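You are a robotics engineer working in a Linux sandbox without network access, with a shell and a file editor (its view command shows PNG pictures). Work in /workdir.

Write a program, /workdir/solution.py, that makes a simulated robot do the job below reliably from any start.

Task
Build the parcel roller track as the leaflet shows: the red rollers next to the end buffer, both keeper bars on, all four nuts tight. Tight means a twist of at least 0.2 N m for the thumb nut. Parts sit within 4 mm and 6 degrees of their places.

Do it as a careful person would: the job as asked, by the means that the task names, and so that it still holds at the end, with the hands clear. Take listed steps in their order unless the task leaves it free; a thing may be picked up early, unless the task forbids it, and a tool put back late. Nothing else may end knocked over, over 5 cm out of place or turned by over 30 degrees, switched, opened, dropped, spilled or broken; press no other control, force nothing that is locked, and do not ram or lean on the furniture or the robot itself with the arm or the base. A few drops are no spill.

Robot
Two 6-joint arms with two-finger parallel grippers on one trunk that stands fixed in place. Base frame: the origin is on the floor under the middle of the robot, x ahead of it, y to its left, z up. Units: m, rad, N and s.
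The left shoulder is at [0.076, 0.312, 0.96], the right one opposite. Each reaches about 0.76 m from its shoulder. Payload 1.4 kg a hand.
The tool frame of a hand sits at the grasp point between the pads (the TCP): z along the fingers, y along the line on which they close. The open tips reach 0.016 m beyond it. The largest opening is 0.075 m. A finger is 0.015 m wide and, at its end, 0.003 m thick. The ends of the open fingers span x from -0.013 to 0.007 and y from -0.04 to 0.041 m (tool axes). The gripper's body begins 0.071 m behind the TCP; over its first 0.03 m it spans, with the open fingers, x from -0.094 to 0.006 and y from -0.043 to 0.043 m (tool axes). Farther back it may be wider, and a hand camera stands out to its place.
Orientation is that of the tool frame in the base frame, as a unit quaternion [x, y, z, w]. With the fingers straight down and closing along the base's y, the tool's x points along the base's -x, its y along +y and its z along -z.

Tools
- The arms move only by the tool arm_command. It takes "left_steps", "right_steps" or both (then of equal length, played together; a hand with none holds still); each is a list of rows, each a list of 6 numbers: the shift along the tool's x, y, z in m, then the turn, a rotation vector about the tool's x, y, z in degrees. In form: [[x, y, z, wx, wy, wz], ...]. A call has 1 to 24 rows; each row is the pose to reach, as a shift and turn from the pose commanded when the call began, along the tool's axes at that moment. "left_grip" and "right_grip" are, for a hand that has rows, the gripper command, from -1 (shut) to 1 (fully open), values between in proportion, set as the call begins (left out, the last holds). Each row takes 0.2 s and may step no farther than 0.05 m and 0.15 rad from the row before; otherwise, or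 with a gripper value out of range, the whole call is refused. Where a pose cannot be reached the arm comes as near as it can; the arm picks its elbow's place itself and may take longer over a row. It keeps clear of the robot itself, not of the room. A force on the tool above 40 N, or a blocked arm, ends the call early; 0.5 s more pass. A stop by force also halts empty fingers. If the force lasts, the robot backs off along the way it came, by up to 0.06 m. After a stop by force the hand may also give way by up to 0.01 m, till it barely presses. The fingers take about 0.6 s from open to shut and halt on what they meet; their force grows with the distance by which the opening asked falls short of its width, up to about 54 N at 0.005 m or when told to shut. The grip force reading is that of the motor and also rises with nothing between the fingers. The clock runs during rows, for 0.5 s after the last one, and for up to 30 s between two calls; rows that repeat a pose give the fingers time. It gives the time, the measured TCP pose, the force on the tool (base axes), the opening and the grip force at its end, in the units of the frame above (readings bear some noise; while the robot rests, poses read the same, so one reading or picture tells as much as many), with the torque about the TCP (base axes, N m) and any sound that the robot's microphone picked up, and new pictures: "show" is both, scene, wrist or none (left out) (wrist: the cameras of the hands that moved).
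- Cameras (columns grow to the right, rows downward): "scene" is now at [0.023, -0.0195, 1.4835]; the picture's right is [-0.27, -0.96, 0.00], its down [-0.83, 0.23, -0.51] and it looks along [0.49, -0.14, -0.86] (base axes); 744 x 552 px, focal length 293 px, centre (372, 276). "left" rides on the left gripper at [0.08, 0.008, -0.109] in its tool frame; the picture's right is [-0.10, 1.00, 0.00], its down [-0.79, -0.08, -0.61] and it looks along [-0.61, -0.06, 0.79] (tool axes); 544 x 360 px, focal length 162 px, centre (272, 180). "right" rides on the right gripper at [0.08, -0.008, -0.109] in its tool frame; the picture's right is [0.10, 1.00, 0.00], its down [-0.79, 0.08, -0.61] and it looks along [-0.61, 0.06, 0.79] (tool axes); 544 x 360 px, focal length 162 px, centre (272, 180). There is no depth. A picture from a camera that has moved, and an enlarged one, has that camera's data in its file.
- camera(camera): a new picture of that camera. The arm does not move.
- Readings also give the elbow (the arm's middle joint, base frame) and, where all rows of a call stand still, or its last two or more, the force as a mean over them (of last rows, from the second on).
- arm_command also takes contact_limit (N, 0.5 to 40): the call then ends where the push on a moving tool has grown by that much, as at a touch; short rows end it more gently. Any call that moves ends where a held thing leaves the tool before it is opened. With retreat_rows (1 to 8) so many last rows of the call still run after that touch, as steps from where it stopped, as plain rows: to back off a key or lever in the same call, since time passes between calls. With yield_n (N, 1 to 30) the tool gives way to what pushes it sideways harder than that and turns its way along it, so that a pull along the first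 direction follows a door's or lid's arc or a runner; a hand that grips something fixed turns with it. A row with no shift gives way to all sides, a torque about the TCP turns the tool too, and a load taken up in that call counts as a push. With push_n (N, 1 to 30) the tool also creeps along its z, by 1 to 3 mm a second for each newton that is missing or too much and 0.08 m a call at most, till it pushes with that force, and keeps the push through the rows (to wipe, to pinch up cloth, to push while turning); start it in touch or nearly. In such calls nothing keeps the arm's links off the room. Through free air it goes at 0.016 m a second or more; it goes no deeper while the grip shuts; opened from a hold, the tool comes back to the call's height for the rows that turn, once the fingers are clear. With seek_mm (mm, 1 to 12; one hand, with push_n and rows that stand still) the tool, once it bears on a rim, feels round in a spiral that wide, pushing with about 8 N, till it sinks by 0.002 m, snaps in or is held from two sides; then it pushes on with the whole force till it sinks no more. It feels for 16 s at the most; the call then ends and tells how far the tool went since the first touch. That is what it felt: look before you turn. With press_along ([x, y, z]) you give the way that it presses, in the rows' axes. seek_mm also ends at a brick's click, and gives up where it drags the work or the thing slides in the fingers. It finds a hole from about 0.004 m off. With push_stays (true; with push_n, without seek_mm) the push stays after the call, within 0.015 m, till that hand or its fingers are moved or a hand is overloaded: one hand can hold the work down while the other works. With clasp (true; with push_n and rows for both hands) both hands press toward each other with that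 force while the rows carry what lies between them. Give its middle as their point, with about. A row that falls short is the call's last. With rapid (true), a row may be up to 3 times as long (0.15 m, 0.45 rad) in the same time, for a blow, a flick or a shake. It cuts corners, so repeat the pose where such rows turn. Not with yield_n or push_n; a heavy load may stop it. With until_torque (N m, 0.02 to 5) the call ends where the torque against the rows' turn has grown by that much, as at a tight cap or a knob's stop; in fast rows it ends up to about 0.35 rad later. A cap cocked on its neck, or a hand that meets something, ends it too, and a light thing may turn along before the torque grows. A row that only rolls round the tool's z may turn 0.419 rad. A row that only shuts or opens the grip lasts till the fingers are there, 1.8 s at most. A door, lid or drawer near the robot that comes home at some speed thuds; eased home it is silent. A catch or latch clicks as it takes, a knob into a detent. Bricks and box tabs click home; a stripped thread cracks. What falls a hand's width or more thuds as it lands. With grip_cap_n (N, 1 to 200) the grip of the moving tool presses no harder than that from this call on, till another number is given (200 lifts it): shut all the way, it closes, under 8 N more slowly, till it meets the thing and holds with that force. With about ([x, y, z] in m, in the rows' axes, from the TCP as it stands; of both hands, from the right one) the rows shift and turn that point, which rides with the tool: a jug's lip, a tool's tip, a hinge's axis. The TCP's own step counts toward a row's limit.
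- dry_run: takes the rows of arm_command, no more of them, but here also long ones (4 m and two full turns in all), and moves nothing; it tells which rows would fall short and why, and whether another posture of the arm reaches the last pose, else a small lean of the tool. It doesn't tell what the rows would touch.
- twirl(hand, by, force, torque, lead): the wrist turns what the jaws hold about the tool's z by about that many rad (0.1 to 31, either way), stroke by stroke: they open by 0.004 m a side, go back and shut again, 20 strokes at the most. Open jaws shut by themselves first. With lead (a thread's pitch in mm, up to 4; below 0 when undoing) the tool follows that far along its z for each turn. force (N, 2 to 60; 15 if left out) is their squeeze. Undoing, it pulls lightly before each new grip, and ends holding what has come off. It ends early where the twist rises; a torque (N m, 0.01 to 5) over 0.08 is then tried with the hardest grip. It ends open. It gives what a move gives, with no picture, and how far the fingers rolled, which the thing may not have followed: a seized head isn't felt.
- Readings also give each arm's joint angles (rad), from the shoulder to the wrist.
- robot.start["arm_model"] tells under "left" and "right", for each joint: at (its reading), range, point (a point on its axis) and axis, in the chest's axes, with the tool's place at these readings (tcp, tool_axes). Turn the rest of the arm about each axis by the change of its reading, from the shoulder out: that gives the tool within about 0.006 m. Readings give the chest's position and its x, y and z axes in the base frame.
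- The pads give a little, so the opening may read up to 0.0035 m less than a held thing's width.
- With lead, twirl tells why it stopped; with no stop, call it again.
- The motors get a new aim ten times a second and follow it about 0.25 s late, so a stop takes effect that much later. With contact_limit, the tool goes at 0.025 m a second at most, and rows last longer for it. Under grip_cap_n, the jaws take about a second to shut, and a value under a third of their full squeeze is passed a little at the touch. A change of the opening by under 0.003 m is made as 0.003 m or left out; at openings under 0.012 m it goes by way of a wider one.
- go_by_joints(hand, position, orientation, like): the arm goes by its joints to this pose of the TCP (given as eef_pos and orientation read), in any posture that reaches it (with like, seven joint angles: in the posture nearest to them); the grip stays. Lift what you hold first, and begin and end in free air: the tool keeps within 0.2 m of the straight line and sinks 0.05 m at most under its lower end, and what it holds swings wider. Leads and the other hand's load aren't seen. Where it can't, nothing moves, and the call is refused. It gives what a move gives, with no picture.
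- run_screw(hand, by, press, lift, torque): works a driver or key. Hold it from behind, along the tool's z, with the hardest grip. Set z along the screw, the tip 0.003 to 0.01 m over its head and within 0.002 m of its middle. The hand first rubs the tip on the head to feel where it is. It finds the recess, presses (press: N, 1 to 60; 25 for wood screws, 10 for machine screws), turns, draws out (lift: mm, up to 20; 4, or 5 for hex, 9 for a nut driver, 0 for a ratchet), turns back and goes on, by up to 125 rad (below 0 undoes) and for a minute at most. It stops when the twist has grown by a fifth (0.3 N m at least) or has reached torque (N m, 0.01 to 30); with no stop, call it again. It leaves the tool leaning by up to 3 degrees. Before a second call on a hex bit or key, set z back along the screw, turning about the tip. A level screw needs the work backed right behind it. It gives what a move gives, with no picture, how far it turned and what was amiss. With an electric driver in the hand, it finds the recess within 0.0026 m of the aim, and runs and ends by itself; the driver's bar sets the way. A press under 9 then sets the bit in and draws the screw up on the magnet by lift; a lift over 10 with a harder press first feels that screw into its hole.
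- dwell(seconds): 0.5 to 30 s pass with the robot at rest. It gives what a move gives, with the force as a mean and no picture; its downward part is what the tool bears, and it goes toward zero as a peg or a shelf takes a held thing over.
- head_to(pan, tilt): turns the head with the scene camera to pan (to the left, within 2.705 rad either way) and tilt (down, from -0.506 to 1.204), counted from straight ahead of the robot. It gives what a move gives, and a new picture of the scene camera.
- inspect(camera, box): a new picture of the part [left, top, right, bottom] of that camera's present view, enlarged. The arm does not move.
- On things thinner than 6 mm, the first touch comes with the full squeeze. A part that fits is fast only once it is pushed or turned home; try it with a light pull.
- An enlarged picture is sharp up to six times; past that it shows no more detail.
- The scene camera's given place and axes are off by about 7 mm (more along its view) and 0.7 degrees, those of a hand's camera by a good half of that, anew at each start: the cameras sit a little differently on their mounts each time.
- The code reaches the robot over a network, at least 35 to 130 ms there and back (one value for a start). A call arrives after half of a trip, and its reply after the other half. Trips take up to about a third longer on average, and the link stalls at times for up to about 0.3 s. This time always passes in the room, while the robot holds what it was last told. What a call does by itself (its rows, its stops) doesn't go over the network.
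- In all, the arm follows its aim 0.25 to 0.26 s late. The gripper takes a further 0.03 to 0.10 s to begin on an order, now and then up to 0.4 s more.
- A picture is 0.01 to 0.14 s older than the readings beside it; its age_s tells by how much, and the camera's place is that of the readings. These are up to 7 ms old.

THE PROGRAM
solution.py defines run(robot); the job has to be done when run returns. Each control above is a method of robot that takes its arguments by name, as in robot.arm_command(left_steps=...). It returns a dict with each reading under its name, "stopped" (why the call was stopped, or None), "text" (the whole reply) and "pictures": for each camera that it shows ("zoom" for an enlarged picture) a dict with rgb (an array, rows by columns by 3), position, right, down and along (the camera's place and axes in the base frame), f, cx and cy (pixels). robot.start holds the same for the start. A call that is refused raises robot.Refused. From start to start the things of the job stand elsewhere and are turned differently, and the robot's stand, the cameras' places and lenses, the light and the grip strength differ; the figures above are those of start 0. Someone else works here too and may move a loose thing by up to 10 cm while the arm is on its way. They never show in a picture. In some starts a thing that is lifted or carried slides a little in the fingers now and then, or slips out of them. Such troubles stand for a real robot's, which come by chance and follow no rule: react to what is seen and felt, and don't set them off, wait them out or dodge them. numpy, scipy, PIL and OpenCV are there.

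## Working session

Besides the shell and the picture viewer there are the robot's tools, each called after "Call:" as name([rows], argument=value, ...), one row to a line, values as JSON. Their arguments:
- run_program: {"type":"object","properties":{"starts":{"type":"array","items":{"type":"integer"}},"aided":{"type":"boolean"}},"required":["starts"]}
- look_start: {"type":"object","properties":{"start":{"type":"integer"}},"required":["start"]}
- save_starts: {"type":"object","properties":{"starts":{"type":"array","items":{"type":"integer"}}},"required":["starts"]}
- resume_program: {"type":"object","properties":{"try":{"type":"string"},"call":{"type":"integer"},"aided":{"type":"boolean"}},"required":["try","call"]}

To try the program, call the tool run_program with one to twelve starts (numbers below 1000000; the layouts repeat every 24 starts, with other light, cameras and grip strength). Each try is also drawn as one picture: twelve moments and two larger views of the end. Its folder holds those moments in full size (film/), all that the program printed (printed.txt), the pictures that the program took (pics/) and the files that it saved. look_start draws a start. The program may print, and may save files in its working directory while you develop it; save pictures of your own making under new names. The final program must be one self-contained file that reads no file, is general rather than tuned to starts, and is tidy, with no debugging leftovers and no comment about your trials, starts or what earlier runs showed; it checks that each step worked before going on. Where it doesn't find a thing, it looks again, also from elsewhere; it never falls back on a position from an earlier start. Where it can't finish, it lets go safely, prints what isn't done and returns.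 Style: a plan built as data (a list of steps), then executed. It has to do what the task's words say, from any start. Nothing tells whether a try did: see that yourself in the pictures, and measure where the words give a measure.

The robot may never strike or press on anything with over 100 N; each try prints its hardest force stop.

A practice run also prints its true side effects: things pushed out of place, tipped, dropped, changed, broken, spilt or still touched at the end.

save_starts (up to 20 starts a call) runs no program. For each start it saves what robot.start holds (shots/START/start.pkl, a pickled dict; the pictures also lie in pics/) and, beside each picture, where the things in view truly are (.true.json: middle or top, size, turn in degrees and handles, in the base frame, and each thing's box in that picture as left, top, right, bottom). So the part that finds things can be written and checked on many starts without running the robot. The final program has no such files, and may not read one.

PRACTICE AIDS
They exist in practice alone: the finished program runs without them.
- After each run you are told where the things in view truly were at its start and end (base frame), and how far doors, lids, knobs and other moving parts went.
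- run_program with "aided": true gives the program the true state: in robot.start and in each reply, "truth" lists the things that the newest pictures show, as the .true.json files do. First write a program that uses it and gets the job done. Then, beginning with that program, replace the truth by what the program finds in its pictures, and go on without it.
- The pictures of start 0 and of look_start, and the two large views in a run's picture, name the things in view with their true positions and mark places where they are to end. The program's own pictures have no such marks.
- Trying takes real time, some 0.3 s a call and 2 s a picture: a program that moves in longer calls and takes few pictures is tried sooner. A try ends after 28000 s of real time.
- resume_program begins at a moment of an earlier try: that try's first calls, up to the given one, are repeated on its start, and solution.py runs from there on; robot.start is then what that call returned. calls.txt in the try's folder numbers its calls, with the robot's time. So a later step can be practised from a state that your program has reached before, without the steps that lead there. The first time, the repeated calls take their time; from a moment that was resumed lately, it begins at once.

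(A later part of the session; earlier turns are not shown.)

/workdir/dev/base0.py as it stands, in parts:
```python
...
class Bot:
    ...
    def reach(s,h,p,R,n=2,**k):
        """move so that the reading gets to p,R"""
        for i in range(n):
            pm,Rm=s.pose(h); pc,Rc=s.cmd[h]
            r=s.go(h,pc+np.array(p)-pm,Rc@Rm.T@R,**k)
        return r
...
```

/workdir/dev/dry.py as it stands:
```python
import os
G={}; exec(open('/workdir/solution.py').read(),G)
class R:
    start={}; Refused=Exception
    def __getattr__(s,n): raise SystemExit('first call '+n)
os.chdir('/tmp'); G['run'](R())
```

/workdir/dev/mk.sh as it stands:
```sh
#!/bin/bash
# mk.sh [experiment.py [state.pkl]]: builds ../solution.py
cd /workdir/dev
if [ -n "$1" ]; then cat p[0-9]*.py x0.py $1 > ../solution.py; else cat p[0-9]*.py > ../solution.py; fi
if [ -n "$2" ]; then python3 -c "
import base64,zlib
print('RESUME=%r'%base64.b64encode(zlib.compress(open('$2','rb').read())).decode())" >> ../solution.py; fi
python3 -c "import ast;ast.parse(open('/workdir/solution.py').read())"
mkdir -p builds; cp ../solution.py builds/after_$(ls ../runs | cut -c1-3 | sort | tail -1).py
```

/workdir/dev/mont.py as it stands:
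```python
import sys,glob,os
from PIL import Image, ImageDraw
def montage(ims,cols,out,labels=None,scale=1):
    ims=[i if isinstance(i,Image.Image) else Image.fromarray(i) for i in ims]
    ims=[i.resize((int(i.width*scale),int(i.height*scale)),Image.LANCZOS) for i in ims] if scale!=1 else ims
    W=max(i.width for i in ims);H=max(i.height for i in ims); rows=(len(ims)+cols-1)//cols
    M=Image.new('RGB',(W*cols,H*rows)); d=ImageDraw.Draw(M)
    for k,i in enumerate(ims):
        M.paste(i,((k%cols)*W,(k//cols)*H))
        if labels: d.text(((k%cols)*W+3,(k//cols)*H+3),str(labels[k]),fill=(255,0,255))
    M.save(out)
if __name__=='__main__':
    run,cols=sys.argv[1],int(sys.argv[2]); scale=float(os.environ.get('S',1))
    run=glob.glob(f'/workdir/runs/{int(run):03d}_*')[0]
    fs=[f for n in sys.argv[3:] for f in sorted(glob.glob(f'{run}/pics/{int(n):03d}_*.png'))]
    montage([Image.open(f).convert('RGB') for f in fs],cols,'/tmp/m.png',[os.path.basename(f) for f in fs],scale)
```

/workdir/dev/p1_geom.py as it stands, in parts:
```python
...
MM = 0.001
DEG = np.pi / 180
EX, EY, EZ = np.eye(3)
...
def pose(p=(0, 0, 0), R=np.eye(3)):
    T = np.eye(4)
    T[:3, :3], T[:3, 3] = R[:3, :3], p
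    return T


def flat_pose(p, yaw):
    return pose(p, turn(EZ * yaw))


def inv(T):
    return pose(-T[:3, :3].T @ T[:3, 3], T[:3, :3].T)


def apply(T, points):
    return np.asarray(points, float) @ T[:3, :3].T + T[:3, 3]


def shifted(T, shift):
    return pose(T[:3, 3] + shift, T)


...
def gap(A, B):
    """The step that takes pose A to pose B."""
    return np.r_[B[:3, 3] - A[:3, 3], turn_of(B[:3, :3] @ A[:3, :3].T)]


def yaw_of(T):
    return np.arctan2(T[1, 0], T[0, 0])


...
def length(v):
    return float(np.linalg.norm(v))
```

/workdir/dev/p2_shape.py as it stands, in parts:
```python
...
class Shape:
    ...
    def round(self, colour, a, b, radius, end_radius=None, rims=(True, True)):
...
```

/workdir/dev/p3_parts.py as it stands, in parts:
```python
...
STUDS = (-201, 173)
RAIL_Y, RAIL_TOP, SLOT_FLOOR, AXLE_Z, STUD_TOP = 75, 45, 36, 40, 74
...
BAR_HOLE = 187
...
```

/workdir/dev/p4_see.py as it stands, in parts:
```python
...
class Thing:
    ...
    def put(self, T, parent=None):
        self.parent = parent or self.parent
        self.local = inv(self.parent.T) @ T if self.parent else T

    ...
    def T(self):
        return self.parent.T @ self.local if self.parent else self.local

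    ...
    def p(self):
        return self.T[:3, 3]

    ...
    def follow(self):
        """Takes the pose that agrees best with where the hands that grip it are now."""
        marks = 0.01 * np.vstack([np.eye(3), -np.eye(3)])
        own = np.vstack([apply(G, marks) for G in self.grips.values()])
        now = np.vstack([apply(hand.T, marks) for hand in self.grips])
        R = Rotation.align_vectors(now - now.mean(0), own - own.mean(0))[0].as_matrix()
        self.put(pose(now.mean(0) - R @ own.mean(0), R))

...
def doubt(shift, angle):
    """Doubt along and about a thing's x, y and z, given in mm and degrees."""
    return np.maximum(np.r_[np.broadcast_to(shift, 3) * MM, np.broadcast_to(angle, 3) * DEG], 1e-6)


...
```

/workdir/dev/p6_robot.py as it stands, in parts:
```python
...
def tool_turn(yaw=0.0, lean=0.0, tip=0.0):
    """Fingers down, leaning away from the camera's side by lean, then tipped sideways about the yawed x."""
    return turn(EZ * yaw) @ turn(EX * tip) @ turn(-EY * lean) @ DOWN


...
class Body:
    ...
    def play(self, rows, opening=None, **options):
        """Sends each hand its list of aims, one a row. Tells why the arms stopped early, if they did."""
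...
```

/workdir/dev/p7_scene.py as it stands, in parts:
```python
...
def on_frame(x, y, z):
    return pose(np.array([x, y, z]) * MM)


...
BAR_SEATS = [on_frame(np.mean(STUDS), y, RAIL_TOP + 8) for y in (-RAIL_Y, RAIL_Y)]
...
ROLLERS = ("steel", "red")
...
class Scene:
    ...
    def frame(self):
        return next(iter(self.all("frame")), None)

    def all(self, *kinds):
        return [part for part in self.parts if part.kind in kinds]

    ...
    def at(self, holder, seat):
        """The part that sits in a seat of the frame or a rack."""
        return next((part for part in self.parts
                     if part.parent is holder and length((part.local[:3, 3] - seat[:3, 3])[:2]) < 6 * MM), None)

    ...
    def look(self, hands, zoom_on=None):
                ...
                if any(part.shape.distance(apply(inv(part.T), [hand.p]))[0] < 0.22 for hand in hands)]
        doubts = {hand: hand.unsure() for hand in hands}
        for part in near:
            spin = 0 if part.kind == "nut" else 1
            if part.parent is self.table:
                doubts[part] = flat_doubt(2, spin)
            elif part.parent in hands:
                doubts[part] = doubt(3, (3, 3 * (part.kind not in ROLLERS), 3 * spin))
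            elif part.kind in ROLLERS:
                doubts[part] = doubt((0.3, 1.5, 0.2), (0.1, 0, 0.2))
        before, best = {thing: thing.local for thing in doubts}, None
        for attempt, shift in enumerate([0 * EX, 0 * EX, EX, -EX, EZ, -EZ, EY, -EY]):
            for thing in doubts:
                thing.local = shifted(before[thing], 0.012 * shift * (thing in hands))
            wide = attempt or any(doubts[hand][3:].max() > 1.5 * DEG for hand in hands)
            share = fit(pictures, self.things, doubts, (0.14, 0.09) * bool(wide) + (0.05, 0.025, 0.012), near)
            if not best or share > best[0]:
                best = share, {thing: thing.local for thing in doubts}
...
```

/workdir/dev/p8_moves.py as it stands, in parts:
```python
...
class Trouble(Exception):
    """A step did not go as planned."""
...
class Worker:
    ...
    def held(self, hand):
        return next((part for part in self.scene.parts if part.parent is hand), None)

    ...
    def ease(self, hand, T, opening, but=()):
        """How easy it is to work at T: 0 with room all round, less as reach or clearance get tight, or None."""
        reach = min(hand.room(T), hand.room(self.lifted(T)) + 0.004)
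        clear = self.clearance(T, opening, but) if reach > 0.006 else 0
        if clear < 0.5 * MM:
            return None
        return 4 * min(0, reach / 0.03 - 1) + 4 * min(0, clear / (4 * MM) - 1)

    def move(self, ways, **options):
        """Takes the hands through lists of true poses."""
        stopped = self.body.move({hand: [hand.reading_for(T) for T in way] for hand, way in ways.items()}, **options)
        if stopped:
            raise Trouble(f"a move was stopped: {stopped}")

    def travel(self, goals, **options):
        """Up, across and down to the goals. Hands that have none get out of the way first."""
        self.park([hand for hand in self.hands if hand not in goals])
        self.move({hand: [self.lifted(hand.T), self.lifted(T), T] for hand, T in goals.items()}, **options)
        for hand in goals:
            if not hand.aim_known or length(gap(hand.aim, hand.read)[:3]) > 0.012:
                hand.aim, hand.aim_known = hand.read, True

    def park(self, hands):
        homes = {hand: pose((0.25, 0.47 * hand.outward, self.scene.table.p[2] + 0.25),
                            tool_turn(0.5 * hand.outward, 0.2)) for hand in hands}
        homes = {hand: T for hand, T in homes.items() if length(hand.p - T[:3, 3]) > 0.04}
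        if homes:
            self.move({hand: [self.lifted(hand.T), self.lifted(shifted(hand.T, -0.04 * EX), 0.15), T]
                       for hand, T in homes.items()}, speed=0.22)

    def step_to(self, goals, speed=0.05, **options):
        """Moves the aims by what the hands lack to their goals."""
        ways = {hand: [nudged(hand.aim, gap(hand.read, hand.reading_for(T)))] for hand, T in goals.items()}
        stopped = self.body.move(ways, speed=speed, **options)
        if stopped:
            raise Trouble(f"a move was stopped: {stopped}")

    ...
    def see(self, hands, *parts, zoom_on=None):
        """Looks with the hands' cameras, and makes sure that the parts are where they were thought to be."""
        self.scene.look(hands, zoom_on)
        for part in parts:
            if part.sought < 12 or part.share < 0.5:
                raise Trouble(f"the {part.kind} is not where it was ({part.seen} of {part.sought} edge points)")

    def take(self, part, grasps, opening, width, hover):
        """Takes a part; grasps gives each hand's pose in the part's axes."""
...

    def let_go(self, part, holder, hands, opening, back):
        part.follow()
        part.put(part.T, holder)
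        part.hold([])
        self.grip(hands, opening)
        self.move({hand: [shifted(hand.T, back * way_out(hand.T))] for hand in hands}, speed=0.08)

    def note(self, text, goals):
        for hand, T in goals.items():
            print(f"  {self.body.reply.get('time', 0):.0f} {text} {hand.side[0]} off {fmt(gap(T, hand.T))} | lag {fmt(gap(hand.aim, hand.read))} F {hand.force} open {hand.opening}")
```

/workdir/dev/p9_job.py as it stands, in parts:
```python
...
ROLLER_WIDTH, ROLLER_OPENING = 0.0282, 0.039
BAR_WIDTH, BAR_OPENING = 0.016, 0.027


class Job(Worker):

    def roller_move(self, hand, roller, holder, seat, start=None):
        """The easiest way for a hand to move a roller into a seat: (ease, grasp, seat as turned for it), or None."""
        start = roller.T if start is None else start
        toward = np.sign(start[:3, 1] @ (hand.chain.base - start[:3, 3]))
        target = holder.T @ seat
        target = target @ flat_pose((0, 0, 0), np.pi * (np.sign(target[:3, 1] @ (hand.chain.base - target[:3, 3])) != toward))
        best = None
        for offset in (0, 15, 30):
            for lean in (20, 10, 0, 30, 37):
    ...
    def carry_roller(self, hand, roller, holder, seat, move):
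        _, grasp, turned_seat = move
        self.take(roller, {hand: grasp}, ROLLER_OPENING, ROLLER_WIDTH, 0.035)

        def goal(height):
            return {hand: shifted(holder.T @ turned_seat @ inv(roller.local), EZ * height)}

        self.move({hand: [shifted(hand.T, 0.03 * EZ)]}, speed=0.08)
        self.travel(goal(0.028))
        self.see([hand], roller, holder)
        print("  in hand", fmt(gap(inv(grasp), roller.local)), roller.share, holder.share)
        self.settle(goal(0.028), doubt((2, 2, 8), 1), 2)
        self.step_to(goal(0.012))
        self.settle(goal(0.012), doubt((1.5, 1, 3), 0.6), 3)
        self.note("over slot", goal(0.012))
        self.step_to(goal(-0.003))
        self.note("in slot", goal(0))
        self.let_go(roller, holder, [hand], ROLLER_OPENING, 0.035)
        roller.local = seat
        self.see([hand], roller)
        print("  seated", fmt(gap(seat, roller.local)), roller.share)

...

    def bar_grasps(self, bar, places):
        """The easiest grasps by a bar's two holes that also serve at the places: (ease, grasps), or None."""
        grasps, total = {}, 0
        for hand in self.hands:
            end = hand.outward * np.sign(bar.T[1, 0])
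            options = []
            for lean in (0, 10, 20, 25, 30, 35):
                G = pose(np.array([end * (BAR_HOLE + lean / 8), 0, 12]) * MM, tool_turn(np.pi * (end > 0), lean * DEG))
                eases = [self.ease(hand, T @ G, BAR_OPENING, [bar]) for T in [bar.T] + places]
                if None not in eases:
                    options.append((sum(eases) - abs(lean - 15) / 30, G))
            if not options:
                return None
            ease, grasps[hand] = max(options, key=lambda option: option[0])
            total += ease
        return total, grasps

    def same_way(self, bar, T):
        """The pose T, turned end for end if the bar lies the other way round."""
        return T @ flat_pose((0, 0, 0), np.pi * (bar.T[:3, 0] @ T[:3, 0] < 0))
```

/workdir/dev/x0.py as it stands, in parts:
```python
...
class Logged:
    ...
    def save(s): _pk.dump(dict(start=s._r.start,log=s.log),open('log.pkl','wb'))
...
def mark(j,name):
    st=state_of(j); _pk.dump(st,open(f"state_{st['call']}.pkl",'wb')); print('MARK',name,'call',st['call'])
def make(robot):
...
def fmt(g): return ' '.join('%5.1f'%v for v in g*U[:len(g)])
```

View /tmp/m.png

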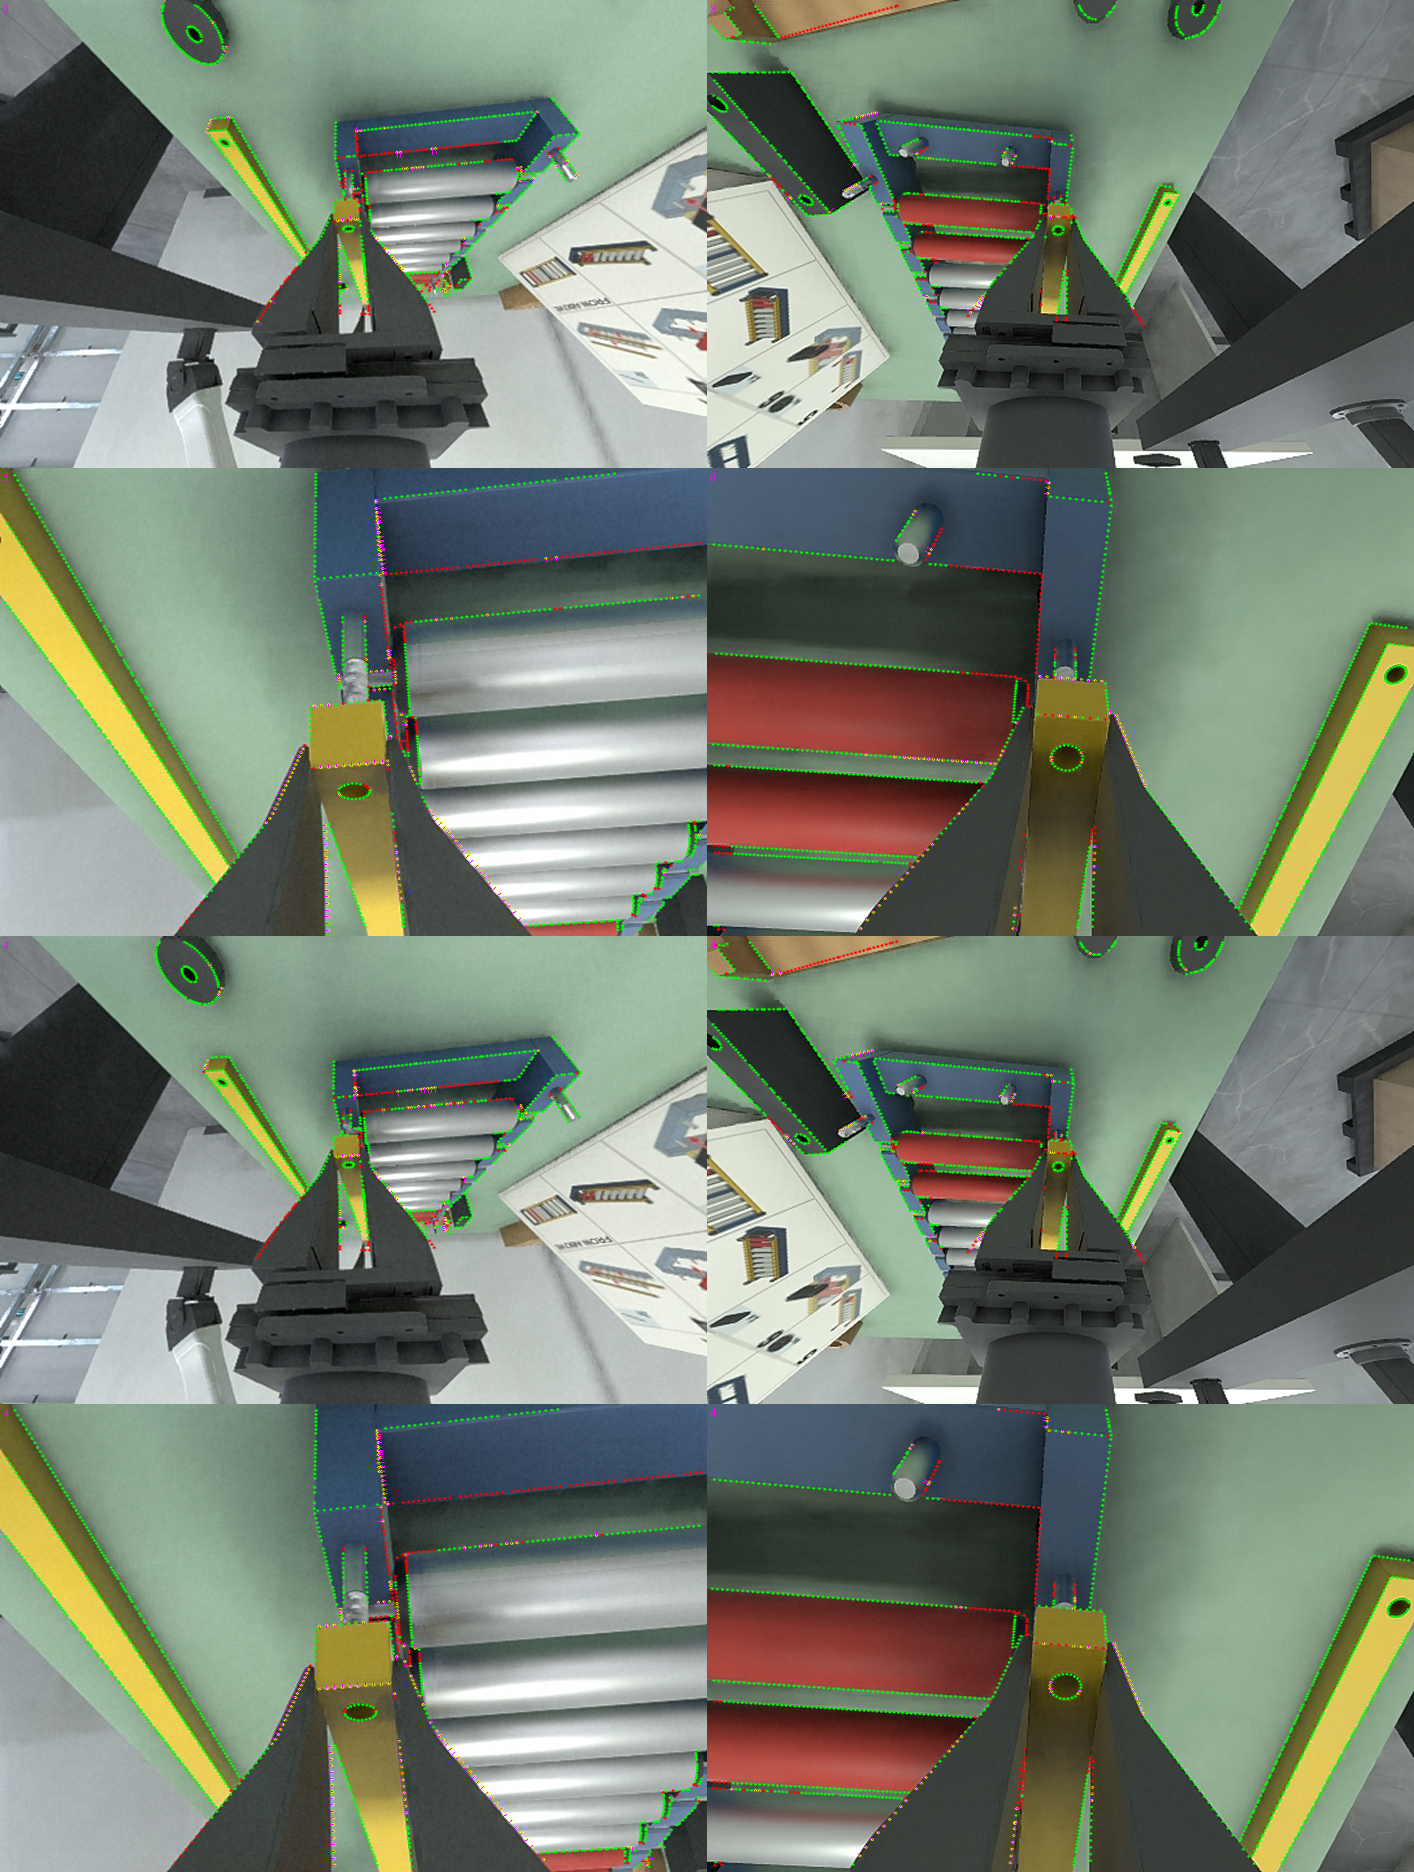

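```bash
cd /workdir/dev && cat > e7.py <<'EOF'
def run(robot):
    robot=Logged(robot)
    try:
        j=make(robot); s=j.scene; frame=s.frame; hands=j.hands
        bar=j.held(hands[0])
        seat=min(BAR_SEATS,key=lambda S:(frame.T@S)[0,3]); seat=inv(frame.T)@j.same_way(bar,frame.T@seat)
        off=np.zeros(3)
        def goal(h): return {hand: shifted(frame.T@seat,(off+EZ*(STUD_TOP-RAIL_TOP+h))*MM)@G for hand,G in bar.grips.items()}
        ends={hand:np.sign(G[0,3]) for hand,G in bar.grips.items()}
        def studs(): return {hand:apply(frame.T@seat,np.array([e*BAR_HOLE,0,STUD_TOP-RAIL_TOP-8])*MM) for hand,e in ends.items()}
        def tell(t):
            bar.follow()
            d=[apply(bar.T,np.array([e*BAR_HOLE,0,-8])*MM)-studs()[hand] for hand,e in ends.items()]
            print('%-8s'%t,' | '.join(map(fmt,d)),'lag',' | '.join(fmt(gap(h.aim,h.read)[:3]) for h in hands),'F',hands[0].force,hands[1].force)
            return d
        def look(t):
            j.see(hands,bar,frame); return tell(t)
        for o in ((1.5,0),(0,2),(-2.5,0),(3,-2)):
            off[:2]=o; print('offset',o)
            j.step_to(goal(12)); j.step_to(goal(7)); j.see(hands,bar,frame); j.step_to(goal(3)); tell('3'); j.step_to(goal(-8)); d=look('-8')
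            for amp in (4,6,8):
                if max(v[2] for v in d)<-0.004: break
                a=np.arange(1,24)*2*np.pi/8; r=amp*MM*np.minimum(1,np.minimum(np.arange(1,24)/4,np.arange(23,0,-1)/12))
                j.body.play({h:[shifted(h.aim,q*np.array([np.cos(t),np.sin(t),0])) for t,q in zip(a,r)]+[h.aim] for h in hands}); d=tell('wig %d'%amp)
    finally:
        robot.save()
EOF
./mk.sh e7.py ../runs/010_start0/state_190.pkl; python3 dry.py
```

```text
offset (1.5, 0)first call arm_command
```

Call:
resume_program(try="010_start0", call=190)

```text
start 0: the program ran to its end; ended at 297 s after 38 calls; force stops 0; side effects: track frame is still touched; keeper is still touched; picture: runs/011_start0/film.png
truly, at the start (base frame, m): steel roller middle [0.572, 0.327, 0.765], turned -100.0 degrees; steel roller middle [0.564, 0.283, 0.765], turned -100.0 degrees; steel roller middle [0.549, 0.194, 0.765], turned -100.0 degrees; steel roller middle [0.611, -0.401, 0.765], turned -77.0 degrees; steel roller middle [0.632, -0.489, 0.765], turned -77.0 degrees; steel roller middle [0.642, -0.533, 0.765], turned -77.0 degrees; brake roller middle [0.556, 0.239, 0.765], turned -100.0 degrees; brake roller middle [0.622, -0.445, 0.765], turned -77.0 degrees; keeper bar middle [0.353, -0.084, 0.748], turned -93.0 degrees; keeper bar middle [0.412, -0.099, 0.748], turned -94.0 degrees; end buffer middle [0.677, -0.297, 0.765], turned -171.0 degrees; thumb nut middle [0.389, 0.169, 0.749], turned -17.0 degrees; thumb nut middle [0.402, 0.253, 0.749], turned -78.0 degrees; thumb nut middle [0.447, -0.409, 0.749], turned -70.0 degrees; thumb nut middle [0.382, -0.408, 0.749], turned -25.0 degrees; pen tray middle [0.02, 0.686, 0.854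], turned -44.0 degrees
truly, at the end (base frame, m): steel roller middle [0.536, -0.031, 0.78], turned -90.0 degrees; steel roller middle [0.536, 0.014, 0.78], turned -90.0 degrees; steel roller middle [0.534, 0.06, 0.78], turned -90.0 degrees; steel roller middle [0.534, -0.165, 0.78], turned -90.0 degrees; steel roller middle [0.535, -0.075, 0.78], turned -90.0 degrees; steel roller middle [0.534, -0.12, 0.78], turned -90.0 degrees; brake roller middle [0.536, -0.211, 0.78], turned -90.0 degrees; brake roller middle [0.535, -0.255, 0.78], turned -90.0 degrees; keeper bar middle [0.353, -0.084, 0.748], turned -93.0 degrees; keeper bar middle [0.469, -0.102, 0.822], turned -90.0 degrees; end buffer middle [0.677, -0.297, 0.765], turned -171.0 degrees; thumb nut middle [0.389, 0.169, 0.749], turned -17.0 degrees; thumb nut middle [0.402, 0.253, 0.749], turned -78.0 degrees; thumb nut middle [0.447, -0.409, 0.749], turned -70.0 degrees; thumb nut middle [0.382, -0.408, 0.749], turned -25.0 degrees; track frame middle [0.535, -0.112, 0.777], turned -90.0 degrees
offset (1.5, 0)
3          1.5  -0.6   3.4 |   2.8  -0.6   3.0 lag  -2.6  -1.6   1.9 |  -1.1  -1.5   1.2 F [-1.   0.7  0.7] [-0.8  0.3  0. ]
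-8         1.1   0.1  -8.0 |   0.7   0.1  -8.1 lag  -3.1  -1.4   1.6 |  -2.0  -1.9   0.7 F [-0.4 -0.4 -0.2] [-3.8  0.2  0.5]
offset (0, 2)
3          0.1   2.7   7.0 |   0.8   2.7   6.0 lag  -3.0  -0.9  -2.0 |  -1.2  -0.5  -2.8 F [ 1.5 -0.7  0.1] [ 1.1 -0.1  0.9]
-8         1.9   3.0   0.5 |   1.8   3.0  -0.3 lag  -1.9  -0.6   5.4 |   0.3   1.1   4.7 F [-2.4  0.6  1.2] [-1.2  0.1  1.9]
wig 4      3.5   2.0   0.6 |   3.5   2.0   0.2 lag  -0.5  -1.7   5.5 |   1.8   0.1   5.3 F [0.2 0.8 0.9] [-1.5  1.2  4.1]
wig 6      6.0   2.2   0.7 |   6.6   2.2   0.1 lag   1.8  -1.8   5.6 |   4.7   0.5   5.4 F [-1.7  1.1  0. ] [-0.8  0.6  2.3]
wig 8      5.6   0.6   0.4 |   6.0   0.6  -0.0 lag   1.5  -3.6   5.3 |   4.1  -1.0   5.2 F [-0.6 -1.3 -0.7] [-4.1 -0.1  1. ]
offset (-2.5, 0)
3         -2.1  -0.6   3.1 |  -1.7  -0.6   2.9 lag  -1.7  -3.5  -0.8 |  -0.5   0.3  -3.2 F [ 2.4 -1.4 -0.7] [-3.6  1.3 -0.7]
-8        -0.1   0.6  -5.3 |   0.0   0.6  -5.0 lag  -0.3  -3.6   1.6 |   1.9   0.7  -0.4 F [ 5.2 -2.1  0.1] [0.8 0.6 0. ]
offset (3, -2)
3          3.1  -2.1   5.7 |   4.5  -2.1   6.5 lag  -1.5  -0.9   3.2 |   1.3   1.7   0.7 F [-0.3 -0.3  0. ] [ 0.2 -0.1  0.5]
-8         4.1  -1.5   0.7 |   3.7  -1.5  -0.5 lag  -0.5  -0.0  10.8 |   1.5   2.7   7.3 F [ 3.7 -2.1  5.2] [ 0.2 -1.5  3.1]
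wig 4      5.0  -3.1   0.5 |   5.4  -3.1  -0.3 lag   0.3  -1.9  10.6 |   3.2   1.3   7.6 F [-0.8  0.5  4.4] [0.8 1.  4.6]
wig 6      6.0  -3.8   0.4 |   6.5  -3.8  -0.5 lag   1.2  -2.9  10.5 |   4.1   0.8   7.5 F [-2.7  0.1  1.2] [-0.5  0.3  3.2]
wig 8      8.7  -3.9   0.6 |   9.2  -3.9  -0.6 lag   3.7  -2.9  10.7 |   6.6   0.6   7.6 F [ 0.5 -0.2  2.1] [-0.8 -0.3  2.4]
```

```bash
cd /workdir/dev && python3 - <<'EOF'
s=open('p9_job.py').read()
s=s[:s.index('    def bar_grasps')]
s+='''    def bar_seats(self):
        """The seats of the bars: on the near rail and on the far one."""
        return sorted(BAR_SEATS, key=lambda seat: (self.scene.frame.T @ seat)[0, 3])

    def loose_bars(self):
        """The bars that are not on their studs: the one next to the frame first, one on the rollers last."""
        frame = self.scene.frame
        loose = [bar for bar in self.scene.all("bar") if all(bar is not self.scene.at(frame, seat) for seat in BAR_SEATS)]
        return sorted(loose, key=lambda bar: (bar.parent is frame, length(bar.p - frame.p)))

    def bar_grasps(self, bar, place):
        """Each hand's easiest grasp by one of the bar's holes that also serves with the bar at that place."""
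        grasps = {}
        for hand in self.hands:
            options = []
            for lean in BAR_LEANS:
                G = bar_grasp(hand, bar.T, lean)
                eases = [self.ease(hand, T @ G, BAR_OPENING, [bar]) for T in (bar.T, place)]
                if None not in eases:
                    options.append((sum(eases) - abs(lean - 20) / 30, G))
            if not options:
                raise Trouble(f"the {hand.side} hand does not reach a keeper bar or its place")
            ease, grasps[hand] = max(options, key=lambda option: option[0])
            print("bar grasp", hand.side, "ease %.2f" % ease, "lean %.0f" % (np.arccos(-grasps[hand][2, 2]) / DEG))
        return grasps

    def take_bar(self, bar, seat):
        """Takes a bar in both hands. Gives the seat, turned end for end if the bar lies the other way round."""
        frame = self.scene.frame
        seat = seat @ flat_pose((0, 0, 0), np.pi * (bar.T[:3, 0] @ frame.T[:3, 0] < 0))
        self.take(bar, self.bar_grasps(bar, frame.T @ seat), BAR_OPENING, BAR_WIDTH, 0.03)
        return seat

    def pull_needed(self):
        """How far the frame has to come towards the robot for the hands to work at its far rail."""
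        place = self.scene.frame.T @ self.bar_seats()[1] @ pose(EZ * 0.035)
        for pull in np.arange(0, 0.2, 0.005):
            T = shifted(place, -pull * EX)
            if all(max(hand.room(T @ bar_grasp(hand, T, lean)) for lean in BAR_LEANS) > 0.02 for hand in self.hands):
                return pull
        raise Trouble("the frame's far rail cannot be brought within reach")

    def clear_front(self):
        """Lays the second bar on the rollers if it lies where the frame has to be pulled."""
        scene, frame, pull = self.scene, self.scene.frame, self.pull_needed()
        near, far = self.bar_seats()
        for bar in self.loose_bars()[not scene.at(frame, near):]:
            ends = apply(inv(frame.T) @ bar.T, np.outer((-1, 1), EX) * BAR_HOLE * MM)
            room = (ends[:, 1] * np.sign(near[1, 3])).min() - abs(near[1, 3])
            print("pull", pull, "room", room)
            if pull and 0 < room < pull + 0.04:
                seat = self.take_bar(bar, on_frame(np.mean(STUDS), 25 * np.sign(near[1, 3]), AXLE_Z + 14.1 + 8))
                self.bring_over(bar, frame, seat, 0.02)
                self.step_to(self.goals(bar, frame, seat, -0.003))
                self.let_go(bar, frame, BAR_OPENING, 0.035)
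                self.see(self.hands, bar)

    def bar(self, which):
        frame, seat = self.scene.frame, self.bar_seats()[which == "far"]
        if not self.scene.at(frame, seat):
            bar = self.loose_bars()[0]
            seat = self.take_bar(bar, seat)
            self.onto_pins(bar, seat, (STUD_TOP - RAIL_TOP) * MM)
            self.let_go(bar, frame, BAR_OPENING, 0.035)
            bar.local = seat
            self.see(self.hands, bar)

    def pull_frame(self):
        """Draws the frame nearer by the bar on its near studs, until the far studs are within reach."""
        frame, pull = self.scene.frame, self.pull_needed()
        if pull > 0.005 and not self.scene.at(frame, self.bar_seats()[1]):
            bar = self.scene.at(frame, self.bar_seats()[0])
            seat = self.take_bar(bar, self.bar_seats()[0])
            goals = self.goals(bar, frame, seat, 0.0)
            for k in range(25):
                left = {hand: (hand.p - T[:3, 3])[0] + pull + 0.003 for hand, T in goals.items()}
                self.note("pull", goals)
                if max(left.values()) < 0.004:
                    break
                ahead = max(0.0, np.mean(list(left.values())) - 0.015)
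                self.step_to({hand: shifted(T, (ahead - pull - 0.003) * EX) for hand, T in goals.items()}, speed=0.04)
            self.body.move({hand: [hand.read] for hand in self.hands}, speed=0.05)
            self.note("relaxed", goals)
            bar.follow()
            moved = bar.T @ inv(seat)
            frame.put(flat_pose([*moved[:2, 3], frame.p[2]], yaw_of(moved)))
            self.let_go(bar, frame, BAR_OPENING, 0.035)
            bar.local = seat
            self.see(self.hands, frame, bar)
            print("frame now", frame.p, yaw_of(frame.T) / DEG, self.pull_needed())
'''
s=s.replace('''

class Job(Worker):''','''BAR_LEANS = (0, 10, 20, 25, 30, 35)


def bar_grasp(hand, T, lean):
    """The grasp by the hole on the hand's side of a bar that lies at T, with the camera beyond the bar's end."""
    end = hand.outward * np.sign(T[1, 0])
    return pose(np.array([end * (BAR_HOLE + lean / 8), 0, 12]) * MM, tool_turn(np.pi * (end > 0), lean * DEG))


class Job(Worker):''').replace("0.016, 0.027\n","0.016, 0.027\n")
s=s.replace("self.let_go(roller, holder, [hand], ROLLER_OPENING, 0.035)","self.let_go(roller, holder, ROLLER_OPENING, 0.035)")
open('p9_job.py','w').write(s)

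s=open('p8_moves.py').read()
s=s.replace('''    def let_go(self, part, holder, hands, opening, back):
''','''    def goals(self, part, holder, seat, height):
        """The hands' poses that have the part which they grip at a height over its seat."""
        return {hand: shifted(holder.T @ seat @ G, EZ * height) for hand, G in part.grips.items()}

    def bring_over(self, part, holder, seat, height):
        hands = list(part.grips)
        self.move({hand: [shifted(hand.T, 0.03 * EZ)] for hand in hands}, speed=0.08)
        self.travel(self.goals(part, holder, seat, height))
        self.see(hands, part, holder)

    def onto_pins(self, part, seat, depth):
        """Lowers a part's holes over the frame's studs or pins, which go into them by that depth."""
        frame, hands = self.scene.frame, list(part.grips)

        def lower(height):
            self.step_to(self.goals(part, frame, seat, height))
            misses = np.array([hand.p - T[:3, 3] for hand, T in self.goals(part, frame, seat, 0.0).items()])
            print("   lower %.0f:" % (1000 * (height - depth)), " | ".join(fmt(m - depth * EZ) for m in misses))
            return np.linalg.norm(misses[:, :2], axis=1).max(), misses[:, 2].max()

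        self.bring_over(part, frame, seat, depth + 0.016)
        for attempt in range(8):
            lower(depth + 0.008)
            self.see(hands, part, frame)
            if lower(depth + 0.003)[0] < (1.5 + attempt / 4) * MM and lower(depth - 0.008)[1] < depth - 0.003:
                break
            lower(depth + 0.018)
        else:
            raise Trouble(f"the {part.kind}'s holes do not find their pins")
        for _ in range(4):
            if lower(-0.003)[1] < 0.002:
                break

    def let_go(self, part, holder, opening, back):
        hands = list(part.grips)
''')
open('p8_moves.py','w').write(s)

s=open('p7_scene.py').read()
s=s.replace('''            elif part.kind in ROLLERS:
                doubts[part] = doubt((0.3''','''            elif part.kind == "bar":
                doubts[part] = doubt((5, 2, 2), (0, 0.5, 0.5))
            elif part.kind in ROLLERS:
                doubts[part] = doubt((0.3''')
open('p7_scene.py','w').write(s)
EOF
cat > e8.py <<'EOF'
def run(robot):
    robot=Logged(robot)
    try:
        j=make(robot); s=j.scene
        j.clear_front(); mark(j,'cleared')
        j.bar('near'); mark(j,'near')
        j.pull_frame(); mark(j,'pulled')
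        j.bar('far')
        j.park(j.hands); mark(j,'bars')
    finally:
        robot.save()
EOF
./mk.sh e8.py ../runs/009_start0/state_173.pkl; python3 dry.py
```

```text
pull 0.05 room 0.10064574023139182
MARK cleared call 173
bar grasp left ease -2.82 lean 25
bar grasp right ease -0.67 lean 0first call arm_command
```

Call:
resume_program(try="009_start0", call=173)

```text
start 0: the program ran to its end; ended at 300 s after 69 calls; force stops 0; side effects: none; picture: runs/012_start0/film.png
truly, at the start (base frame, m): steel roller middle [0.572, 0.327, 0.765], turned -100.0 degrees; steel roller middle [0.564, 0.283, 0.765], turned -100.0 degrees; steel roller middle [0.549, 0.194, 0.765], turned -100.0 degrees; steel roller middle [0.611, -0.401, 0.765], turned -77.0 degrees; steel roller middle [0.632, -0.489, 0.765], turned -77.0 degrees; steel roller middle [0.642, -0.533, 0.765], turned -77.0 degrees; brake roller middle [0.556, 0.239, 0.765], turned -100.0 degrees; brake roller middle [0.622, -0.445, 0.765], turned -77.0 degrees; keeper bar middle [0.353, -0.084, 0.748], turned -93.0 degrees; keeper bar middle [0.412, -0.099, 0.748], turned -94.0 degrees; end buffer middle [0.677, -0.297, 0.765], turned -171.0 degrees; thumb nut middle [0.389, 0.169, 0.749], turned -17.0 degrees; thumb nut middle [0.402, 0.253, 0.749], turned -78.0 degrees; thumb nut middle [0.447, -0.409, 0.749], turned -70.0 degrees; thumb nut middle [0.382, -0.408, 0.749], turned -25.0 degrees; pen tray middle [0.02, 0.686, 0.854], turned -44.0 degrees
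truly, at the end (base frame, m): steel roller middle [0.489, -0.032, 0.78], turned -90.0 degrees; steel roller middle [0.488, 0.013, 0.78], turned -90.0 degrees; steel roller middle [0.488, 0.058, 0.78], turned -90.0 degrees; steel roller middle [0.489, -0.167, 0.78], turned -89.0 degrees; steel roller middle [0.489, -0.077, 0.78], turned -90.0 degrees; steel roller middle [0.488, -0.121, 0.78], turned -89.0 degrees; brake roller middle [0.49, -0.212, 0.78], turned -89.0 degrees; brake roller middle [0.49, -0.256, 0.78], turned -90.0 degrees; keeper bar middle [0.563, -0.098, 0.793], turned -90.0 degrees; keeper bar middle [0.412, -0.099, 0.793], turned -90.0 degrees; end buffer middle [0.677, -0.297, 0.765], turned -171.0 degrees; thumb nut middle [0.389, 0.169, 0.749], turned -17.0 degrees; thumb nut middle [0.402, 0.253, 0.749], turned -78.0 degrees; thumb nut middle [0.447, -0.409, 0.749], turned -70.0 degrees; thumb nut middle [0.382, -0.408, 0.749], turned -25.0 degrees; pen tray middle [0.02, 0.686, 0.854], turned -44.0 degrees
8  -0.2 -12.3  -0.2 F [12.  -0.4 -0.7] open 0.0162
  266 pull l off -13.0  -0.9   1.6   0.1  -1.9   0.2 | lag  58.7  -3.6   7.5  -1.4 -13.6  -0.2 F [ 9.8 -0.2  0.2] open 0.0153
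  266 pull r off  -8.8   0.1  -0.2  -0.2  -2.8   0.6 | lag  70.9  -1.4   9.4  -0.4 -15.1   0.3 F [10.7 -0.1  1.2] open 0.016
  267 pull l off -21.1  -1.0   1.8  -0.1  -1.0   0.3 | lag  63.5  -4.6   9.4  -1.6 -14.6   0.1 F [11.2 -0.1  1.3] open 0.0153
  267 pull r off -15.5  -1.7   0.1  -0.1  -2.6   0.6 | lag  81.2  -3.4  10.2  -0.7 -17.7   0.8 F [14.1  2.  -0.2] open 0.016
  268 pull l off -26.3  -0.8   2.6  -0.7  -1.5  -0.1 | lag  70.5  -5.4  12.0  -2.3 -16.1   0.2 F [10.4 -0.2  1.2] open 0.0153
  268 pull r off -24.1  -0.8  -0.5  -0.1  -1.9   0.3 | lag  90.3  -4.3  10.4  -0.9 -19.5   1.1 F [15.3 -0.5  3.4] open 0.0158
  270 pull l off -35.4  -1.6   1.6  -0.9  -1.1  -0.1 | lag  75.3  -7.0  13.6  -3.2 -17.2   0.1 F [11.7  1.1 -0.1] open 0.0153
  270 pull r off -33.7  -0.4  -1.5  -0.2  -1.3   0.4 | lag  96.8  -4.8   9.3  -1.1 -20.8   1.4 F [13.5 -1.6  4.3] open 0.0158
  270 pull l off -55.2  -2.6   0.1  -0.1   1.0   0.1 | lag  69.6  -9.6  13.7  -3.3 -16.3   0.0 F [9.1 0.6 7. ] open 0.0153
  270 pull r off -52.1  -2.0  -0.3  -0.2  -0.0   0.3 | lag  94.2  -6.8   8.9  -1.4 -20.9   1.6 F [10.5 -1.7  4.3] open 0.0158
  271 pull l off -55.3  -2.4   0.5  -0.2  -0.1  -0.1 | lag  72.3 -12.0  14.2  -3.5 -16.3  -0.1 F [13.4 -0.8  1.8] open 0.0153
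  271 pull r off -54.6  -1.5  -1.6  -0.0  -0.5   0.4 | lag  97.6  -8.4   7.4  -1.6 -21.4   1.9 F [12.  -2.1  3. ] open 0.0158
  274 relaxed l off -51.1  -2.5   1.2  -0.5  -1.5   0.2 | lag   4.2  -0.1   0.7  -0.3  -1.4   0.3 F [ 0.   1.1 -1.4] open 0.0153
  274 relaxed r off -47.0  -2.4   1.2   0.1  -2.1   0.1 | lag   7.5  -1.1   3.3   0.1  -1.6  -0.3 F [ 3.2 -0.5  0.9] open 0.0158
frame now [ 0.4987 -0.1152  0.7393] -89.66036653909383 0.005
MARK pulled call 221
bar grasp left ease -3.13 lean 35
bar grasp right ease -1.27 lean 0
  281 at grasp l off  -0.0  -0.6  -0.9   0.0   0.0  -0.1 | lag  -1.9  -1.1   2.3   0.1  -0.1   0.0 F [ 0.8 -0.5  0.4] open 0.0273
  281 at grasp r off   1.0   0.5   0.3  -0.1   0.1  -0.2 | lag   1.8   2.2   2.9   0.4  -0.3  -0.1 F [-1.   0.7  2.3] open 0.0267
   lower 8:  -1.4  -1.0   6.7 |  -0.5   0.0   7.0
   lower 3:  -0.3   0.4   0.7 |   0.1  -0.9   2.2
   lower -8:  -0.9  -0.3  -8.9 |  -1.9   0.3 -10.4
   lower -32:   1.3   1.0 -27.0 |  -1.8  -0.1 -28.7
   lower -32:   0.6  -0.4 -29.0 |  -1.2  -0.0 -29.2
MARK bars call 242
```

```bash
cd /workdir/runs && head -40 012_start0/printed.txt | cut -c1-150
```

```text
pull 0.05 room 0.10064574023139182
MARK cleared call 173
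bar grasp left ease -2.82 lean 25
bar grasp right ease -0.67 lean 0
  239 at grasp l off   0.9  -0.3   1.3   0.2   0.1   0.0 | lag  -2.3   0.8   2.0   0.3  -0.0  -0.1 F [0.5 0.4 0.8] open 0.0267
  239 at grasp r off   0.5   1.0   0.7  -0.1  -0.1  -0.0 | lag   1.9  -0.3   3.4   0.1  -0.4  -0.1 F [-0.1  0.   3.1] open 0.0271
   lower 8:  -1.4  -0.3   6.9 |   0.8  -0.1   9.0
   lower 3:   0.5   0.3   4.4 |   0.9  -0.1   4.5
   lower -8:   0.9  -0.7  -6.2 |  -1.0  -0.7  -6.7
   lower -32:   0.9  -1.2 -14.2 |  -0.5  -0.9 -13.8
   lower -32:   1.0  -1.9 -15.8 |   0.8   0.1 -30.3
   lower -32:   0.8  -2.2 -16.6 |   0.8   0.3 -30.3
   lower -32:   1.0  -2.5 -17.7 |   1.0   1.1 -30.4
MARK near call 198
bar grasp left ease 0.00 lean 20
bar grasp right ease 0.00 lean 20
  260 at grasp l off  -0.6  -1.1   0.7   0.1   0.0   0.1 | lag  -1.6  -0.4   2.6  -0.1  -0.1   0.1 F [ 0.9  0.3 -0.3] open 0.0265
  260 at grasp r off   1.0   0.4   1.1   0.2  -0.3   0.2 | lag   2.9  -0.2   3.4   0.0  -0.5   0.2 F [0.4 1.2 0.5] open 0.0267
  261 pull l off  -0.9   0.2   0.4   0.1  -0.0   0.0 | lag  -1.4  -0.5   1.5  -0.1  -0.2   0.2 F [1.  0.6 1.5] open 0.0153
  261 pull r off  -0.6   0.2  -0.1   0.1  -0.0   0.0 | lag   1.8  -0.0   2.8   0.1  -0.3   0.1 F [-0.3 -0.4  2. ] open 0.0158
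  262 pull l off  -2.6  -0.5   1.3  -0.5  -2.8  -0.2 | lag  11.8  -1.0   2.8  -0.7  -3.1   0.1 F [ 6.8 -1.1  0.4] open 0.0153
  262 pull r off  -2.3  -0.0   0.5   0.0  -2.3  -0.0 | lag  15.2  -0.2   4.1   0.1  -2.6   0.1 F [ 0.5 -0.9  4.3] open 0.016
  263 pull l off  -4.8  -0.2   0.6  -0.4  -2.5  -0.2 | lag  24.4  -1.3   3.4  -1.0  -5.6  -0.1 F [5.5 0.6 0. ] open 0.0153
  263 pull r off  -3.3   0.3   0.5   0.0  -2.8  -0.1 | lag  29.3  -0.1   5.5   0.1  -5.4  -0.1 F [ 7.4  1.  -0.3] open 0.016
  264 pull l off  -5.5  -0.6   1.3  -0.2  -3.0  -0.2 | lag  37.9  -2.0   4.7  -1.2  -8.6  -0.3 F [9.1 0.2 0.2] open 0.0153
  264 pull r off  -4.1   0.1   0.7  -0.2  -3.5  -0.1 | lag  44.1  -0.1   7.4  -0.1  -8.8  -0.2 F [10.8 -1.2  0.5] open 0.016
  265 pull l off  -6.3  -0.6   1.1  -0.2  -3.1  -0.2 | lag  51.4  -2.7   5.9  -1.5 -11.7  -0.4 F [ 9.  -0.3 -0.9] open 0.0153
  265 pull r off  -4.3  -0.9   0.3  -0.1  -3.5   0.0 | lag  59.5  -1.3   8.8  -0.2 -12.3  -0.2 F [12.  -0.4 -0.7] open 0.0162
  266 pull l off -13.0  -0.9   1.6   0.1  -1.9   0.2 | lag  58.7  -3.6   7.5  -1.4 -13.6  -0.2 F [ 9.8 -0.2  0.2] open 0.0153
  266 pull r off  -8.8   0.1  -0.2  -0.2  -2.8   0.6 | lag  70.9  -1.4   9.4  -0.4 -15.1   0.3 F [10.7 -0.1  1.2] open 0.016
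  267 pull l off -21.1  -1.0   1.8  -0.1  -1.0   0.3 | lag  63.5  -4.6   9.4  -1.6 -14.6   0.1 F [11.2 -0.1  1.3] open 0.0153
  267 pull r off -15.5  -1.7   0.1  -0.1  -2.6   0.6 | lag  81.2  -3.4  10.2  -0.7 -17.7   0.8 F [14.1  2.  -0.2] open 0.016
  268 pull l off -26.3  -0.8   2.6  -0.7  -1.5  -0.1 | lag  70.5  -5.4  12.0  -2.3 -16.1   0.2 F [10.4 -0.2  1.2] open 0.0153
  268 pull r off -24.1  -0.8  -0.5  -0.1  -1.9   0.3 | lag  90.3  -4.3  10.4  -0.9 -19.5   1.1 F [15.3 -0.5  3.4] open 0.0158
  270 pull l off -35.4  -1.6   1.6  -0.9  -1.1  -0.1 | lag  75.3  -7.0  13.6  -3.2 -17.2   0.1 F [11.7  1.1 -0.1] open 0.0153
  270 pull r off -33.7  -0.4  -1.5  -0.2  -1.3   0.4 | lag  96.8  -4.8   9.3  -1.1 -20.8   1.4 F [13.5 -1.6  4.3] open 0.0158
  270 pull l off -55.2  -2.6   0.1  -0.1   1.0   0.1 | lag  69.6  -9.6  13.7  -3.3 -16.3   0.0 F [9.1 0.6 7. ] open 0.0153
  270 pull r off -52.1  -2.0  -0.3  -0.2  -0.0   0.3 | lag  94.2  -6.8   8.9  -1.4 -20.9   1.6 F [10.5 -1.7  4.3] open 0.0158
  271 pull l off -55.3  -2.4   0.5  -0.2  -0.1  -0.1 | lag  72.3 -12.0  14.2  -3.5 -16.3  -0.1 F [13.4 -0.8  1.8] open 0.0153
  271 pull r off -54.6  -1.5  -1.6  -0.0  -0.5   0.4 | lag  97.6  -8.4   7.4  -1.6 -21.4   1.9 F [12.  -2.1  3. ] open 0.0158
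```

View /workdir/runs/012_start0/film.png

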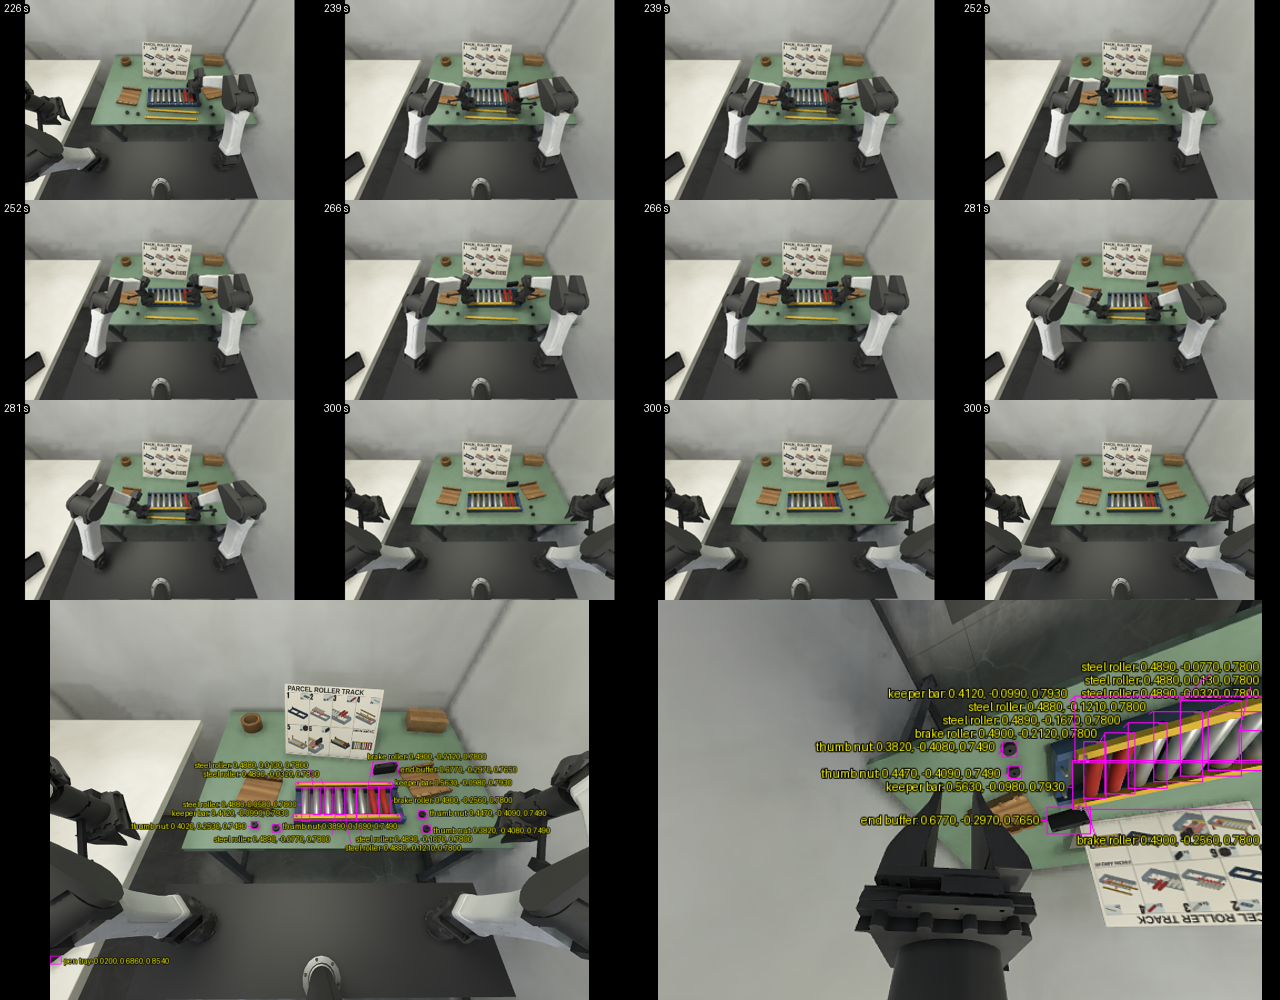

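```bash
cd /workdir/dev && V=1 MAG=1.3 python3 replay.py 12 0 3 4 | grep look
```

```text
   look 1 call 3 look [' -5.7  -2.5   2.3   0.3  -0.4   0.1', '  2.5   1.1   1.2  -0.2  -1.2  -0.7'] 0.8394777265745008 1
   look 2 call 12 look [' -0.7  -0.5   0.4  -0.2   0.1  -0.1', '  0.6   1.6  -0.4  -0.2  -0.2   0.1'] 0.821360457724094 1
   look 3 call 15 look ['  0.4   0.2   0.4   0.0   0.0   0.1', ' -0.1  -0.0  -0.1   0.2  -0.0   0.0'] 0.8254180602006689 1
   look 4 call 25 look [' -0.6  -0.6  -1.9   0.1  -0.1  -0.2', '  0.1  -0.4  -0.4  -0.2   0.1  -0.1'] 0.7801282051282051 1
```

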